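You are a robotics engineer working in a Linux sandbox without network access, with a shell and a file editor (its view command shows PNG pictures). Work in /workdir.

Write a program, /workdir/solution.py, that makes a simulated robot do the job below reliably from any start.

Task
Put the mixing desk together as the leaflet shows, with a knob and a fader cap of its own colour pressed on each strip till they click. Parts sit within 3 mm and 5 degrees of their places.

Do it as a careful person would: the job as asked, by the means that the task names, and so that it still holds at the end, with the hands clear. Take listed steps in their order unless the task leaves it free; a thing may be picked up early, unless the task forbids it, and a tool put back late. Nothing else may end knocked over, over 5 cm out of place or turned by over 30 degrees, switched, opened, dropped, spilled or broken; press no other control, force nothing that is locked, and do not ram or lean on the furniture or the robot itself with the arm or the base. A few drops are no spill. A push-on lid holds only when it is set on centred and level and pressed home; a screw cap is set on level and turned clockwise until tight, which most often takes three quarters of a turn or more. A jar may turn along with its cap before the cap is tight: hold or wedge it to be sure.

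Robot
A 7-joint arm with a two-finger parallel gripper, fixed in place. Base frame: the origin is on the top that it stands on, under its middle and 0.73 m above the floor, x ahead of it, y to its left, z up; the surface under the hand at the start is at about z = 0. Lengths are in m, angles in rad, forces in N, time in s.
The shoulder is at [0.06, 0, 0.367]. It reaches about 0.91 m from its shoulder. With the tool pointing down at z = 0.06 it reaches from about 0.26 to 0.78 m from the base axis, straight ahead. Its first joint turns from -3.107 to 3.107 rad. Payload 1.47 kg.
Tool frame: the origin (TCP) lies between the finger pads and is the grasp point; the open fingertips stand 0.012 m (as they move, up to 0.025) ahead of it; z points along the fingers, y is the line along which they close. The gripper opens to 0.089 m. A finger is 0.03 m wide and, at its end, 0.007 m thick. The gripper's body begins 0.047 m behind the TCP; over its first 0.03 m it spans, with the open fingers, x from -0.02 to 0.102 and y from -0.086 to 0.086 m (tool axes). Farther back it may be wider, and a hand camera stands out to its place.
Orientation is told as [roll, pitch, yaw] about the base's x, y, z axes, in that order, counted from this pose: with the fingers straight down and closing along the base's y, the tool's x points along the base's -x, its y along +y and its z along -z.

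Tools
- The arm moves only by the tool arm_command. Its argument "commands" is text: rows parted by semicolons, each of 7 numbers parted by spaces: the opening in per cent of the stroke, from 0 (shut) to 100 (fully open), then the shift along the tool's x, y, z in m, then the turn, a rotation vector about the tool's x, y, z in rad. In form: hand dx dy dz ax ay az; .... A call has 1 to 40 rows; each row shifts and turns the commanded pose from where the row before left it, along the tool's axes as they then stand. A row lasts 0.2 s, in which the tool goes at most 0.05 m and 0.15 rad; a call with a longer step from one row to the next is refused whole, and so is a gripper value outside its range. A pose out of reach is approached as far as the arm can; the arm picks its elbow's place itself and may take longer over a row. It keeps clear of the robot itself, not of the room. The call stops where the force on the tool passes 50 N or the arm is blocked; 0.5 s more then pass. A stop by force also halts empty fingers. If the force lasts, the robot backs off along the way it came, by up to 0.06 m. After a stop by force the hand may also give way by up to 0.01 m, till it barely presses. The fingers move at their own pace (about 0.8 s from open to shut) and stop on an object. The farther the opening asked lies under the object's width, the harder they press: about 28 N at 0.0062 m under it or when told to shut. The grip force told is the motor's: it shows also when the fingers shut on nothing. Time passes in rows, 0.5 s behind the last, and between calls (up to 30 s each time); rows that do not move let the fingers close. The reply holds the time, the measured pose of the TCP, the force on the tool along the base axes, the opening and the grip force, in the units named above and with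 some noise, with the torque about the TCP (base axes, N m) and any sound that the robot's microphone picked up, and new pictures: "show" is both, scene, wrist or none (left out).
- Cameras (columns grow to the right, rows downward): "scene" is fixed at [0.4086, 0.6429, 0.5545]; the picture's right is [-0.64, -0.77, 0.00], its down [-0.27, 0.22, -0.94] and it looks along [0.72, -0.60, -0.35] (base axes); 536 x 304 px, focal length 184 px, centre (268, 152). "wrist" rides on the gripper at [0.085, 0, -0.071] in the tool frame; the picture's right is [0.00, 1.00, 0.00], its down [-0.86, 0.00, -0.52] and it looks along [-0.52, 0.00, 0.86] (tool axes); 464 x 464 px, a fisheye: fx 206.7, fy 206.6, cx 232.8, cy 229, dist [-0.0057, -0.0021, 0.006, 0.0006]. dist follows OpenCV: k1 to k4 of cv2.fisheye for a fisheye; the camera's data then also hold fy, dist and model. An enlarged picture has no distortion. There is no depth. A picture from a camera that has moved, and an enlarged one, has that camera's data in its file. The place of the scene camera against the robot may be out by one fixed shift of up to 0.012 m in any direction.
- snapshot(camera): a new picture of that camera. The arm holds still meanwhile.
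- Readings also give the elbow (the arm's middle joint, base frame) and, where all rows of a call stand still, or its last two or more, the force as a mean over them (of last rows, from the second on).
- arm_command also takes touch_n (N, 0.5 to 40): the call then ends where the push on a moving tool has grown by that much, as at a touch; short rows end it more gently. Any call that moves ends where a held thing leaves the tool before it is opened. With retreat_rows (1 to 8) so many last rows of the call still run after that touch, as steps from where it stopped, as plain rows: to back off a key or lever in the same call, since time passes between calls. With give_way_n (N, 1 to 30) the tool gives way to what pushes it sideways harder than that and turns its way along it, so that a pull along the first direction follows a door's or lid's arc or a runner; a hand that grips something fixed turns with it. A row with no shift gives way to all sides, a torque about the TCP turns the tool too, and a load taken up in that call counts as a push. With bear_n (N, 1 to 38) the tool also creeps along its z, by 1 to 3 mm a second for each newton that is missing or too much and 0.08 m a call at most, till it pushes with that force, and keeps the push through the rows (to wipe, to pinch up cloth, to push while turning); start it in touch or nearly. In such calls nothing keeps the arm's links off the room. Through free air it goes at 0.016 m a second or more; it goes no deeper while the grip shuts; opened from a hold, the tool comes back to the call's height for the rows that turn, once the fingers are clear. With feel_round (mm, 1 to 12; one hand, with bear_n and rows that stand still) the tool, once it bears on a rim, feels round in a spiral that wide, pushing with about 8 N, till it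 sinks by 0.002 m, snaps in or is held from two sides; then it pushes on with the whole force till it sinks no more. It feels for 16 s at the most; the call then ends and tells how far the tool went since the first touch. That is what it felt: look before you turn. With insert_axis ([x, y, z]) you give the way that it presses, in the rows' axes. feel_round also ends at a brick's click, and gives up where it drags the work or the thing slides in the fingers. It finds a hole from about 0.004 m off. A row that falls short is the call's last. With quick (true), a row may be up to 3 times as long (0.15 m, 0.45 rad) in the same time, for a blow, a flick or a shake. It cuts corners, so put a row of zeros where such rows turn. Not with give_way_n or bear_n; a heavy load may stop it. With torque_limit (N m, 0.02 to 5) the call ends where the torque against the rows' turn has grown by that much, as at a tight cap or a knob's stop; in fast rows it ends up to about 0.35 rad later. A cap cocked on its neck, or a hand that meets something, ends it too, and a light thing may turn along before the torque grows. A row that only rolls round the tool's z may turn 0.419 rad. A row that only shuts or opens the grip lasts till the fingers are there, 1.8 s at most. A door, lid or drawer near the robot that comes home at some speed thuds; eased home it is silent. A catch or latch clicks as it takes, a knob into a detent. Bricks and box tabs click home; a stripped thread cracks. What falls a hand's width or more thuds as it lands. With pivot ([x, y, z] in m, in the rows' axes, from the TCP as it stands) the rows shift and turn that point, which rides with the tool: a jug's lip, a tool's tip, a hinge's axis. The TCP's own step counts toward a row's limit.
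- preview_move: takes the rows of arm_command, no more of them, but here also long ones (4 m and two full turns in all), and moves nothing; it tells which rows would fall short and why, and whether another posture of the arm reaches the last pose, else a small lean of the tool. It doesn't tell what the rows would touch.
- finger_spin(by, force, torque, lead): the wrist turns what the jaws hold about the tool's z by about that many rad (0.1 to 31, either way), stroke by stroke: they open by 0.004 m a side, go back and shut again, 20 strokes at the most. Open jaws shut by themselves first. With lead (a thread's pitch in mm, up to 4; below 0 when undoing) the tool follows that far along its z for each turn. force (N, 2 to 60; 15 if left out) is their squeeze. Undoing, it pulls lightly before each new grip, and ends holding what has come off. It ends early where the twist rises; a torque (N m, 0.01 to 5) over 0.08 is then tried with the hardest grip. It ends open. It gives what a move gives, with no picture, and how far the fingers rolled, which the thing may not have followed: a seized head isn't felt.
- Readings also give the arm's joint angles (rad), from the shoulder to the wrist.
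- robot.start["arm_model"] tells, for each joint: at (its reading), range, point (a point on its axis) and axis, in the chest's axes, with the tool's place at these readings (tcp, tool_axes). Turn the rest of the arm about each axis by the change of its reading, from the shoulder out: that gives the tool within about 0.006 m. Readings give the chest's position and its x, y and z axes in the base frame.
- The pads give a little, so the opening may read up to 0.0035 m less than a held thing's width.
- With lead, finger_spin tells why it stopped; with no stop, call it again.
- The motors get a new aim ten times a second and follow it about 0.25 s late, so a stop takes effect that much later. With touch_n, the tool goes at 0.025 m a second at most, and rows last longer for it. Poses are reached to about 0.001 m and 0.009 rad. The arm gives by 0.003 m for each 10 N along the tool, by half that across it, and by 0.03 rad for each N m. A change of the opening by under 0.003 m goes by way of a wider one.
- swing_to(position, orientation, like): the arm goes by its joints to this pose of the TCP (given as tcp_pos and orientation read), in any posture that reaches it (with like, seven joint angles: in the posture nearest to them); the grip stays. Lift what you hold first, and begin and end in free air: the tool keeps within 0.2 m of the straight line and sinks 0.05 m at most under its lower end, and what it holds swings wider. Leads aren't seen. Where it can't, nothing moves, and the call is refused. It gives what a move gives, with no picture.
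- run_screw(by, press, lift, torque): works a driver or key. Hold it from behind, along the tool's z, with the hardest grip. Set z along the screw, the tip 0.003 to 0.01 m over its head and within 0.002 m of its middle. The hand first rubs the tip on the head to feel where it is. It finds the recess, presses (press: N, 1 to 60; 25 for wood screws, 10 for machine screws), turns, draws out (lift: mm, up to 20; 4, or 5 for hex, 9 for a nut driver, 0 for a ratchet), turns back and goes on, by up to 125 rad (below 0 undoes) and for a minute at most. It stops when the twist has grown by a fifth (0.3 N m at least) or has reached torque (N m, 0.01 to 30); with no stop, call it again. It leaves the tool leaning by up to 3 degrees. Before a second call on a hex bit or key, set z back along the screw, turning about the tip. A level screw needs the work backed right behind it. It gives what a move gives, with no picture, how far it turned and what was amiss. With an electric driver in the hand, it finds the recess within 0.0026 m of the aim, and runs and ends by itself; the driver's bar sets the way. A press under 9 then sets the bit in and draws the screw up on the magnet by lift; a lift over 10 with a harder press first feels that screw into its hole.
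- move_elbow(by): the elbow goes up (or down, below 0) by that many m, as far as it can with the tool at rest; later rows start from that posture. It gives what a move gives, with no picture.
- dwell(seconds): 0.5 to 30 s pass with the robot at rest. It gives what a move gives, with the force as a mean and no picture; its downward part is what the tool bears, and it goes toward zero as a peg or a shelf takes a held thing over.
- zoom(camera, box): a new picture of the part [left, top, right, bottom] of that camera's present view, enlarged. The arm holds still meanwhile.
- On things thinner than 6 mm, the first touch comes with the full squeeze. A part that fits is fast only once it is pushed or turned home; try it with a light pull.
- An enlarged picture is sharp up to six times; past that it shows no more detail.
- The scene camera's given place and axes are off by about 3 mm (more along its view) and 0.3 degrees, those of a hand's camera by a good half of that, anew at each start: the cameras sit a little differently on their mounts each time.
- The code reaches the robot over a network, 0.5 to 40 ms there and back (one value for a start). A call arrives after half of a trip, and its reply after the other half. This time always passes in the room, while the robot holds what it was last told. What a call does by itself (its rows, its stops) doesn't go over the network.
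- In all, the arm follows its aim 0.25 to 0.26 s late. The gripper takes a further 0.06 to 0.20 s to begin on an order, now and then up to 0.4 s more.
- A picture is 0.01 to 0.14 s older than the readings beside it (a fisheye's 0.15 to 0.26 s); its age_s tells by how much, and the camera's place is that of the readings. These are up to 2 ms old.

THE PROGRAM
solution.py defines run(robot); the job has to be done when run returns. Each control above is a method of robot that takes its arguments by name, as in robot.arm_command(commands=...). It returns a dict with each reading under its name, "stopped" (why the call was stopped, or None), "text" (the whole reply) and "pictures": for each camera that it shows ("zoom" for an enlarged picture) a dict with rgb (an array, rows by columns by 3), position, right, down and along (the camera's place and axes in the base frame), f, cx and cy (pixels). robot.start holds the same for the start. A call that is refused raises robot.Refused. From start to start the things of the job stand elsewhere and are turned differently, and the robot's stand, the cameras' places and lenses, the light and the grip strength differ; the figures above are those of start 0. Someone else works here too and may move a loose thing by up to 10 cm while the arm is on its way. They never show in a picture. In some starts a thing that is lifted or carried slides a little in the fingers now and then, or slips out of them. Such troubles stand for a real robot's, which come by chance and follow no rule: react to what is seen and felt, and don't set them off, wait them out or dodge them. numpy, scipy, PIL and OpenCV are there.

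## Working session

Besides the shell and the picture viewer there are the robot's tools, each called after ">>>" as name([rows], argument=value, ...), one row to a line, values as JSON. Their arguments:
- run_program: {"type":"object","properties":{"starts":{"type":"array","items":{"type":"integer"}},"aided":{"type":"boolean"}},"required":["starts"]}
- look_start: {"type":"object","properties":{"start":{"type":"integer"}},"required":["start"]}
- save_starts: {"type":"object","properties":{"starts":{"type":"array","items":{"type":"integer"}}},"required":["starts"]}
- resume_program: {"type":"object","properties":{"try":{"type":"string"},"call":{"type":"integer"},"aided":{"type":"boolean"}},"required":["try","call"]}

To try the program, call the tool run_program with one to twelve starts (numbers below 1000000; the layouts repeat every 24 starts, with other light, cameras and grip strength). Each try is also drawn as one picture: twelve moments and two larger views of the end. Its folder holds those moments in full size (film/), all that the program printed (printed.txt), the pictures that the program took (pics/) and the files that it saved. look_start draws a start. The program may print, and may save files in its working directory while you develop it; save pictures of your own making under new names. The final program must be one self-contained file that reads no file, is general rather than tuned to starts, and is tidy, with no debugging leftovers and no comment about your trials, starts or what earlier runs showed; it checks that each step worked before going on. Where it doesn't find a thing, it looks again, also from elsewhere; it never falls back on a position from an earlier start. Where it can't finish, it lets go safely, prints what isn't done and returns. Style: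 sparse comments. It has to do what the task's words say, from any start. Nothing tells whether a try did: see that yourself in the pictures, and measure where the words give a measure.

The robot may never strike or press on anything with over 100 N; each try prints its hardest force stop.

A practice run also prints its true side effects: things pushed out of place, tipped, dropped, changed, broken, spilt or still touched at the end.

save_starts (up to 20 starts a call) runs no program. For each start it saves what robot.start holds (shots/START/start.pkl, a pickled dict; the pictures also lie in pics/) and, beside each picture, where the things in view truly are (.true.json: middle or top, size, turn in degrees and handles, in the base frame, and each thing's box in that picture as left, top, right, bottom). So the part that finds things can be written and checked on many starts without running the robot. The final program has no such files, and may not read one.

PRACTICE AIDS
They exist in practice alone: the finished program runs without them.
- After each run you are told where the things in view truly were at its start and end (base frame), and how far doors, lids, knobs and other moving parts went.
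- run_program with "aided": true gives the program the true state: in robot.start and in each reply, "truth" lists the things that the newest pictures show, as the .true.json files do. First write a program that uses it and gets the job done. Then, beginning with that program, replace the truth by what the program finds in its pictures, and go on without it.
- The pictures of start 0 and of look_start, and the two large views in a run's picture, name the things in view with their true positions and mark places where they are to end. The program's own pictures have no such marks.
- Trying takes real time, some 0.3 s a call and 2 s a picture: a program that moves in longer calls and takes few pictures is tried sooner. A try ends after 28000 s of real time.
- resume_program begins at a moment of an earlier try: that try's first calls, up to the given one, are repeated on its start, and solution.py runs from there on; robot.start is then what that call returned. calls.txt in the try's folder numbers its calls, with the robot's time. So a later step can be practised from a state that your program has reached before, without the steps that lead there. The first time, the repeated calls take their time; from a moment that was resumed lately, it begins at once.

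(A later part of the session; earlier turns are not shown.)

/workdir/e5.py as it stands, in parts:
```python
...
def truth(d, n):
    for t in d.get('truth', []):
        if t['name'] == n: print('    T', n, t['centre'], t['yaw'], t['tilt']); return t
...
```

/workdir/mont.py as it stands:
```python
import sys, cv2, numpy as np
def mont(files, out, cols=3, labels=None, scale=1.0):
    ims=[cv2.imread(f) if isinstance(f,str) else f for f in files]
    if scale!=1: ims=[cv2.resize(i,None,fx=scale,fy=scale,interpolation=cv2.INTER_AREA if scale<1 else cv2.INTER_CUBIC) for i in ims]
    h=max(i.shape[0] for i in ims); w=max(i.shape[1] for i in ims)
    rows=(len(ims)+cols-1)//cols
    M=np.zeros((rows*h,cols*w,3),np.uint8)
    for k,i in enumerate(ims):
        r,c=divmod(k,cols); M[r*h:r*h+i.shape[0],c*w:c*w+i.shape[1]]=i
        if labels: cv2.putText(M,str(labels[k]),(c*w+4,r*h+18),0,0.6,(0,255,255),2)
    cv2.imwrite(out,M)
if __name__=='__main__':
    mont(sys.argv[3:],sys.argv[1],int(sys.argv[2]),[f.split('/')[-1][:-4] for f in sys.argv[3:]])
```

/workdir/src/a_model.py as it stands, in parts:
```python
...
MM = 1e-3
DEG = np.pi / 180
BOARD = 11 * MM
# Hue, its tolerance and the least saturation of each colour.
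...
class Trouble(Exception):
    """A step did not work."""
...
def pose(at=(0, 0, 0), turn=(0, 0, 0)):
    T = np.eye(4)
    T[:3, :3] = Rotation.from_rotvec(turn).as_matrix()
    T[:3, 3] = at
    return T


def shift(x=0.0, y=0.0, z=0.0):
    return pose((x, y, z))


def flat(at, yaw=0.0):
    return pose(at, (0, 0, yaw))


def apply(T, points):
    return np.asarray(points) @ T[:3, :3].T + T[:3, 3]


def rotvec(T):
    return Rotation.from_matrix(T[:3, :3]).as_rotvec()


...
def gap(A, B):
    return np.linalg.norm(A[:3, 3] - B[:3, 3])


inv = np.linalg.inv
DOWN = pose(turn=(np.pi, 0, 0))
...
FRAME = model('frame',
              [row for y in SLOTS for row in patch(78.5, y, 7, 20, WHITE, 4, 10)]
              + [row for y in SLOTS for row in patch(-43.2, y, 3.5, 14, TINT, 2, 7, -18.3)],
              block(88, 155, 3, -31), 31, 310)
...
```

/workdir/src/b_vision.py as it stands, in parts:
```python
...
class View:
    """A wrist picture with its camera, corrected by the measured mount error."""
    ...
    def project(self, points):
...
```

View /workdir/start0/pics/000_wrist.png

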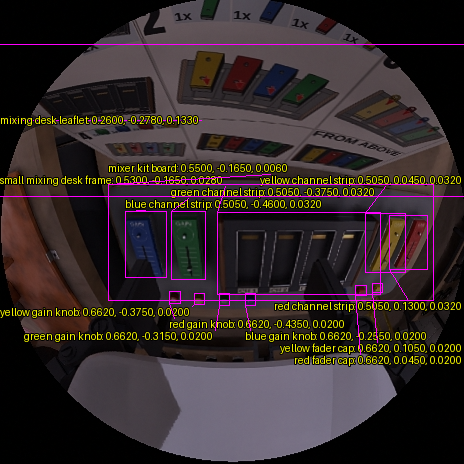

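View /workdir/start0/pics/000_scene.png

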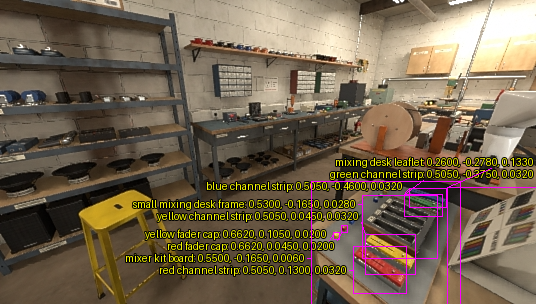

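```bash
cd /workdir && cat > lst2.py <<'EOF'
import pickle, json, numpy as np, glob
for s in list(range(17))+list(range(18,24)):
    d=pickle.load(open(f'shots/{s}/start.pkl','rb'))
    th={}
    for f in glob.glob(f'shots/{s}/pics/*.true.json'):
        for t in json.load(open(f))['things']: th[t['name']]=t
    fr=th.get('small mixing desk frame',{}); lf=th.get('mixing desk leaflet',{})
    print(s,np.round(d['tcp_pos'],2),d['orientation'],np.round(d['joint angles'],1),fr.get('centre'),lf.get('centre'),lf.get('yaw'),[k for k in th if not any(w in k for w in('strip','knob','cap','leaflet','frame','board'))])
print(d.keys()); print([(j['range']) for j in d['arm_model']['joints']] if 'joints' in d['arm_model'] else d['arm_model'])
print({k:v for k,v in d['pictures']['wrist'].items() if k!='rgb'})
EOF
python3 lst2.py; python3 - <<'EOF'
import pickle,cv2,sys
sys.path.insert(0,'/workdir')
from mont import mont
ims=[]
for n in('a0','a1','a2','l0','l1','l2'):
    d=pickle.load(open(f'/workdir/runs/004_start0/{n}.pkl','rb')); p=list(d['pictures'].values())[0]; ims.append(p['rgb'][:,:,::-1].copy())
mont(ims,'/workdir/v/a.png',3)
EOF
```

```text
0 [ 0.37 -0.3   0.26] [0.0, 0.0, 0.0] [-0.8 -0.1  0.1  2.3  0.   0.9  2.4] [0.53, -0.165, 0.028] [0.26, -0.278, 0.133] 87.0 []
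1 [0.45 0.12 0.33] [0.0, 0.0, 0.0] [ 1.6 -0.6 -1.1  2.2 -0.6  1.3 -2.3] [0.53, -0.165, 0.028] None None []
2 [ 0.34 -0.12  0.33] [0.0, 0.0, 0.0] [-0.7 -0.6  0.3  2.5  0.2  1.2  2.6] [0.53, -0.165, 0.028] [0.325, -0.118, 0.14] 88.0 []
3 [ 0.5  -0.2   0.27] [0.0, 0.0, 0.0] [-0.3  0.1 -0.1  2.1  0.   0.9  2.7] [0.58, -0.215, 0.028] [0.272, -0.286, 0.133] 99.0 []
4 [ 0.44 -0.28  0.34] [0.0, 0.0, 0.0] [-0.7 -0.   0.   2.   0.   1.1  2.5] [0.58, -0.215, 0.028] [0.285, -0.273, 0.133] 98.0 []
5 [ 0.44 -0.14  0.31] [0.0, -0.002, 0.002] [-1.9 -0.9  1.2  2.2  0.9  1.4  2.1] [0.53, -0.165, 0.028] [0.243, -0.252, 0.133] 91.0 []
6 [0.15 0.34 0.31] [0.0, 0.0, 0.0] [ 1.2 -0.4  0.1  2.5  0.   1.1 -1.9] [0.48, 0.285, 0.028] [0.19, 0.383, 0.133] 97.0 []
7 [ 0.4  -0.23  0.35] [0.0, 0.0, 0.0] [-0.7 -0.2  0.1  2.2  0.   1.2  2.5] [0.53, -0.165, 0.028] [0.567, -0.099, 0.069] 156.0 []
8 [0.44 0.27 0.26] [0.0, 0.0, 0.0] [ 0.4  0.1  0.2  2.2 -0.   0.9 -2.5] None None None ['flight case left latch']
9 [ 0.21 -0.3   0.31] [0.0, 0.0, 0.0] [-1.2 -0.4  0.1  2.5  0.   1.1  2. ] [0.53, -0.165, 0.028] [0.281, -0.105, 0.133] 92.0 []
10 [0.37 0.13 0.3 ] [0.0, 0.0, 0.0] [ 1.2 -0.6 -0.7  2.5 -0.4  1.1 -2.4] None None None []
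11 [ 0.18 -0.35  0.32] [0.0, 0.0, 0.0] [-1.3 -0.3  0.1  2.4  0.   1.1  1.9] None [0.284, -0.276, 0.133] 100.0 []
12 [ 0.38 -0.29  0.35] [0.0, 0.0, 0.0] [-0.8 -0.1  0.1  2.1  0.   1.2  2.4] [0.58, -0.215, 0.028] [0.309, -0.175, 0.133] 82.0 []
13 [ 0.43 -0.16  0.35] [0.0, 0.0, 0.0] [-0.7 -0.2  0.3  2.2  0.1  1.1  2.7] [0.53, -0.165, 0.028] [0.233, -0.252, 0.133] 89.0 []
14 [ 0.42 -0.27  0.31] [0.0, 0.0, 0.0] [-0.7 -0.   0.   2.1  0.   1.   2.5] [0.53, -0.165, 0.028] [0.238, -0.246, 0.133] 84.0 []
15 [ 0.28 -0.3   0.32] [0.0, 0.0, 0.0] [-1.1 -0.3  0.1  2.4  0.   1.1  2.2] [0.53, -0.165, 0.028] [0.275, -0.285, 0.133] 93.0 []
16 [0.46 0.06 0.33] [0.0, 0.0, 0.0] [ 1.6 -0.7 -1.2  2.2 -0.7  1.3 -2.4] [0.53, -0.165, 0.028] None None []
18 [ 0.29 -0.21  0.31] [0.0, 0.0, 0.0] [-0.8 -0.5  0.1  2.6  0.1  1.1  2.4] [0.58, -0.215, 0.028] [0.291, -0.231, 0.133] 99.0 []
19 [ 0.35 -0.32  0.29] [0.0, 0.0, 0.0] [-0.9 -0.1  0.   2.3  0.   1.   2.3] [0.58, -0.215, 0.028] [0.279, -0.3, 0.133] 79.0 []
20 [ 0.51 -0.17  0.26] [0.0, 0.0, 0.0] [-0.   0.1 -0.3  2.1  0.   0.9  2.8] [0.53, -0.165, 0.028] [0.263, -0.271, 0.133] 92.0 []
21 [ 0.34 -0.31  0.3 ] [0.0, 0.0, 0.0] [-0.9 -0.1  0.1  2.3  0.   1.   2.3] [0.58, -0.215, 0.028] [0.281, -0.271, 0.133] 80.0 []
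22 [ 0.39 -0.31  0.36] [0.0, 0.0, 0.0] [-0.8 -0.1  0.1  2.   0.   1.2  2.4] [0.53, -0.165, 0.028] [0.236, -0.268, 0.133] 96.0 []
23 [ 0.4  -0.21  0.26] [0.0, 0.0, 0.0] [-0.8 -0.1  0.3  2.4  0.   0.9  2.6] [0.53, -0.165, 0.028] [0.24, -0.279, 0.133] 87.0 []
dict_keys(['stopped', 'text', 'time', 'tcp_pos', 'orientation', 'ft_force', 'ft_torque', 'opening', 'gripper_force', 'joint angles', 'elbow', 'chest position', 'chest axes', 'pictures', 'arm_model'])
{'at': [-0.82851, -0.13701, 0.27122, 2.38726, 0.04747, 0.88698, 2.55202], 'range': [[-3.05433, 3.05433], [-2.02458, 2.05949], [-3.05433, 3.05433], [-0.05236, 3.15905], [-3.05433, 3.05433], [-1.65806, 3.10669], [-3.05433, 3.05433]], 'point': [[0.06, 0.0, 0.0], [0.06, 0.0, 0.0], [0.033, 0.0295, 0.2903], [0.0772, 0.0021, 0.2972], [0.3406, -0.1697, 0.1408], [0.3406, -0.1697, 0.1408], [0.4037, -0.2119, 0.0438]], 'axis': [[0.0, 0.0, 1.0], [0.7369, 0.676, 0.0], [-0.0923, 0.1006, 0.9906], [0.5306, 0.8469, -0.0366], [0.6443, -0.4309, -0.6318], [0.5561, 0.8311, 0.0002], [0.0001, 0.0001, -1.0]], 'slides': [False, False, False, False, False, False, False], 'tcp': [0.4037, -0.2119, -0.106], 'tool_axes': [[-1.0, 0.0001, -0.0001], [0.0001, 1.0, 0.0001], [0.0001, 0.0001, -1.0]]}
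{'position': array([ 0.3189, -0.2123,  0.3318]), 'right': array([-1.e-04,  1.e+00,  3.e-04]), 'down': array([ 8.570e-01, -1.000e-04,  5.154e-01]), 'along': array([ 5.154e-01,  4.000e-04, -8.570e-01]), 'f': 206.7, 'cx': 232.8, 'cy': 229.0, 'fy': 206.6, 'dist': array([-0.0057, -0.0021,  0.006 ,  0.0006]), 'model': 'fisheye', 'age_s': 0.211}
```

View /workdir/v/a.png

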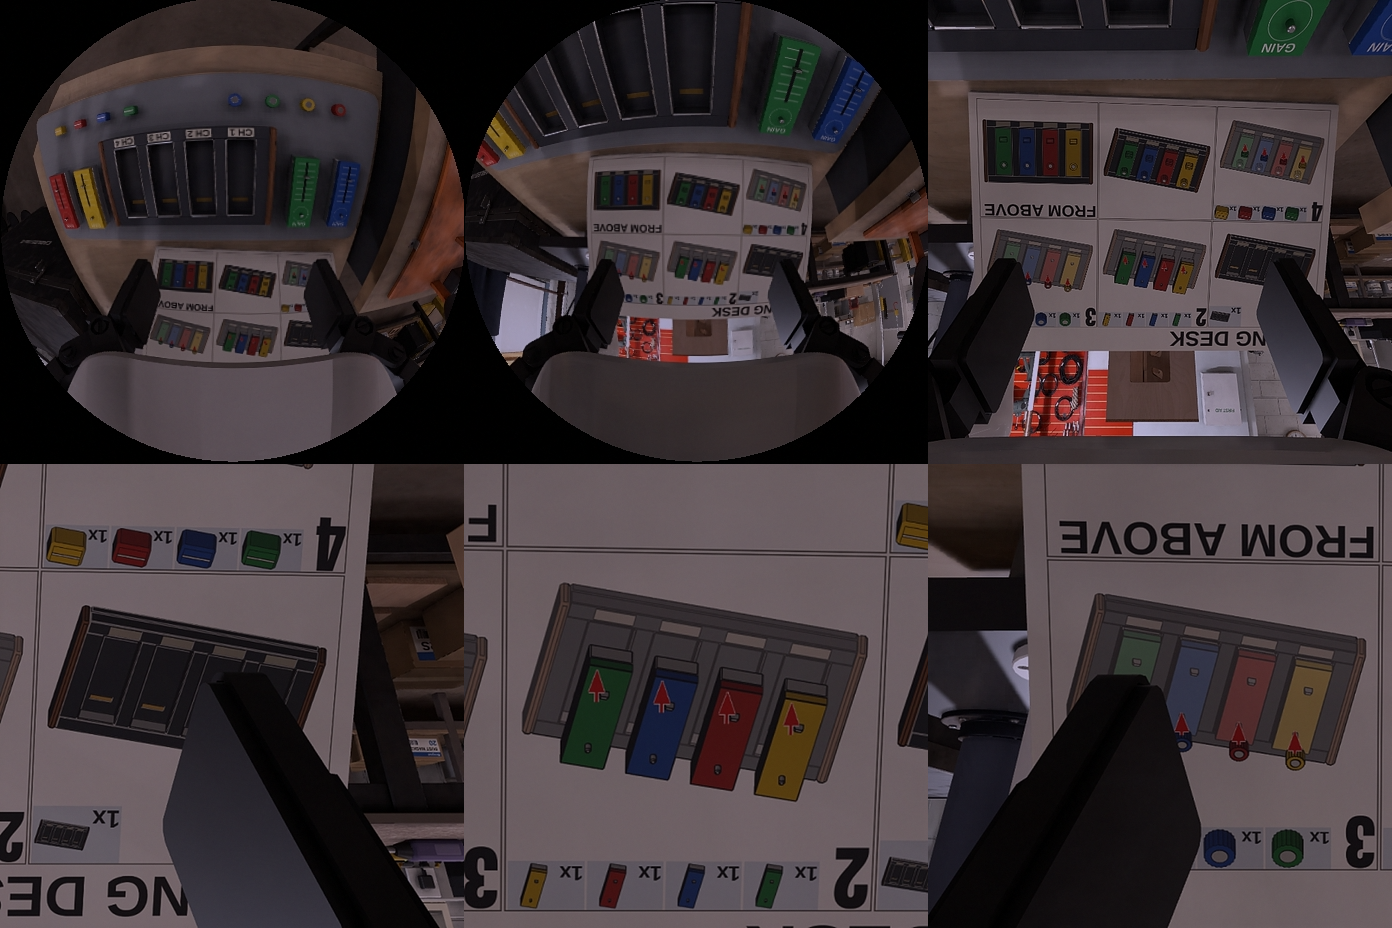

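```bash
cd /workdir && cat > src/c_arm.py <<'EOF'


# ---------------------------------------------------------------- the arm

class Arm:
    """Moves between poses of the TCP and takes pictures with the wrist camera."""

    def __init__(self, robot):
        self.robot, self.hand, self.sounds = robot, 100.0, ''
        self.mount, self.gains = np.zeros(6), np.ones(3)
        self.read(robot.start)
        self.first, self.first_tcp = robot.start['pictures']['wrist'], self.tcp

    def read(self, reply):
        self.tcp = pose(reply['tcp_pos'])
        self.tcp[:3, :3] = Rotation.from_euler('xyz', reply['orientation']).as_matrix() * (-1, 1, -1)
        self.opening, self.stopped = reply['opening'], reply['stopped']
        self.force, self.joints = np.array(reply['ft_force']), np.array(reply['joint angles'])
        self.sounds += f" {reply.get('heard') or ''}"

    def send(self, rows, **options):
        text = '; '.join(' '.join(f'{v:.5f}' for v in (self.hand, *row)) for row in rows)
        self.read(self.robot.arm_command(commands=text, **options))

    def move(self, goal, step=0.04, rest=2, **options):
        """One straight call towards the goal; tells whether it got there."""
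        way, turn = goal[:3, 3] - self.tcp[:3, 3], rotvec(inv(self.tcp) @ goal)
        count = int(max(np.linalg.norm(way) / step, np.linalg.norm(turn) / 0.14)) + 1
        axes = [(self.tcp @ pose(turn=turn * i / count))[:3, :3] for i in range(count)]
        rows = [(*(way @ A / count), *(turn / count)) for A in axes]
        self.send((rows + [(0,) * 6] * rest)[:40], **options)
        return not self.stopped and gap(self.tcp, goal) < 5 * MM \
            and np.linalg.norm(rotvec(inv(self.tcp) @ goal)) < 2 * DEG

    def go(self, goal, **options):
        """A move through free air."""
        for _ in range(3):
            if self.move(goal, **options):
                return
            if self.stopped:
                break
        raise Trouble(f'a move was stopped: {self.stopped or "out of reach"}')

    def trim(self, goal, within=0.4 * MM):
        for _ in range(4):
            error = inv(self.tcp) @ goal
            if np.linalg.norm(error[:2, 3]) < within and np.linalg.norm(rotvec(error)) < 0.4 * DEG:
                return
            self.move(goal, rest=1)

    def at_height(self, z, T=None):
        T = (self.tcp if T is None else T).copy()
        T[2, 3] = z
        return T

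    def travel(self, goal, height, **options):
        """Up to a safe height, across, and down to the goal."""
        if self.tcp[2, 3] < height - 3 * MM:
            self.go(self.at_height(height), rest=0, **options)
        if goal[2, 3] < height - 3 * MM:
            self.go(self.at_height(height, goal), rest=0, **options)
        self.go(goal, **options)

    def grip(self, width):
        self.hand = float(np.clip(width / STROKE * 100, 0, 100))
        self.send([(0,) * 6])

    def view(self, picture):
        return View(picture, self.tcp, self.opening, self.mount, self.gains)

    def look(self):
        return self.view(self.robot.snapshot(camera='wrist')['pictures']['wrist'])

    def zoom(self, points):
        """An enlarged picture that holds these points."""
        lens = View(self.first, self.first_tcp, self.opening, self.mount, self.gains)
        uv = lens.project(apply(self.first_tcp @ inv(self.tcp), points))
        size = min(lens.light.shape)
        half = np.clip(np.ptp(uv, axis=0).max() / 2 + 4, size / 12, size / 3)
        middle = np.clip((uv.min(0) + uv.max(0)) / 2, half, size - 1 - half)
        box = [int(v) for v in (*(middle - half), *(middle + half))]
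        return self.view(self.robot.zoom(camera='wrist', box=box)['pictures']['zoom'])
EOF
sed -i 's/^BOARD = 11 \* MM$/BOARD = 11 * MM\nSTROKE = 89 * MM/' src/a_model.py
cat > src/z_dev.py <<'EOF'


# ---- development only
import pickle as _pk
np.set_printoptions(precision=2, suppress=True, linewidth=200)
def show(T): return np.r_[T[:3, 3] * 1e3, np.degrees(rotvec(T))]
class _Rec:
    def __init__(s, robot):
        s._r = robot; s.start = robot.start; s.Refused = robot.Refused; s.n = 0; s.last = robot.start; s.truth = {}
        _pk.dump(robot.start, open('r000.pkl', 'wb')); s._note(robot.start)
    def _note(s, d):
        for t in d.get('truth') or []: s.truth[t['name']] = t
    def __getattr__(s, name):
        def call(**kw):
            d = getattr(s._r, name)(**kw); s.n += 1; s._note(d)
            if 'tcp_pos' in d:
                s.last = d
                extra = {k: v for k, v in kw.items() if k != 'commands'}
                if VERBOSE: print('   #%d %s' % (s.n, name), np.array(d['tcp_pos']) * 1e3, np.degrees(d['orientation']), 'F', d['ft_force'], 'op', d['opening'], extra or '', d['stopped'] or '', d.get('heard') or '')
            if d.get('pictures'):
                e = dict(d); e.update({k: s.last[k] for k in ('tcp_pos', 'orientation', 'opening')}); e['kw'] = kw
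                _pk.dump(e, open('r%03d.pkl' % s.n, 'wb'))
                if VERBOSE: print('   #%d %s' % (s.n, name), kw)
            return d
        return call
VERBOSE = True
_run = run
def run(robot):
    global REC
    REC = _Rec(robot)
    _run(REC)
EOF
cat > e7.py <<'EOF'

def run(robot):
    a = Arm(robot)
    a.go(a.at_height(max(a.tcp[2,3],0.36)))
    az = 0.6*np.arctan2(a.tcp[1,3], a.tcp[0,3])
    try:
        a.read(robot.swing_to(position=[0.55*np.cos(az),0.55*np.sin(az),0.36], orientation=[0,0,np.pi], like=[az,0.3,0,1.7,0,1.1,az]))
    except robot.Refused as e:
        print('refused', e); return
    print(a.joints)
    a.move(a.tcp); a.look()
    f = robot.truth.get('small mixing desk frame',{'centre':[.53,-.165,0]})['centre']
    F = flat((f[0],f[1],0.042))
    a.go(F@shift(0.02,0,0.26)@DOWN)
    a.look()
    a.zoom(apply(F,FRAME.hull))
    a.zoom(apply(F,[(0.1,-0.36,-.02),(-.1,0,-.02),(0.16,-0.36,-.02)]))
    a.zoom(apply(F,[(0.1,0.36,-.02),(-.1,0,-.02),(0.16,0.36,-.02)]))
    a.go(F@shift(0.0,0,0.22)@pose(turn=(0,0.5,0))@DOWN)
    a.look()
    a.zoom(apply(a.tcp,[(-0.1,-0.2,0.25),(-0.1,0.2,0.25)]))
    print(a.joints)
EOF
cat > mk.sh <<'EOF'
#!/bin/bash
# mk.sh job-file [final]
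cd /workdir
if [ "$2" = final ]; then cat src/a_model.py src/b_vision.py src/c_arm.py $1 > solution.py
else cat src/a_model.py src/b_vision.py src/c_arm.py $1 src/z_dev.py > solution.py; fi
python3 -m py_compile solution.py
EOF
chmod +x mk.sh; ./mk.sh e7.py
```

```text
(no output)
```

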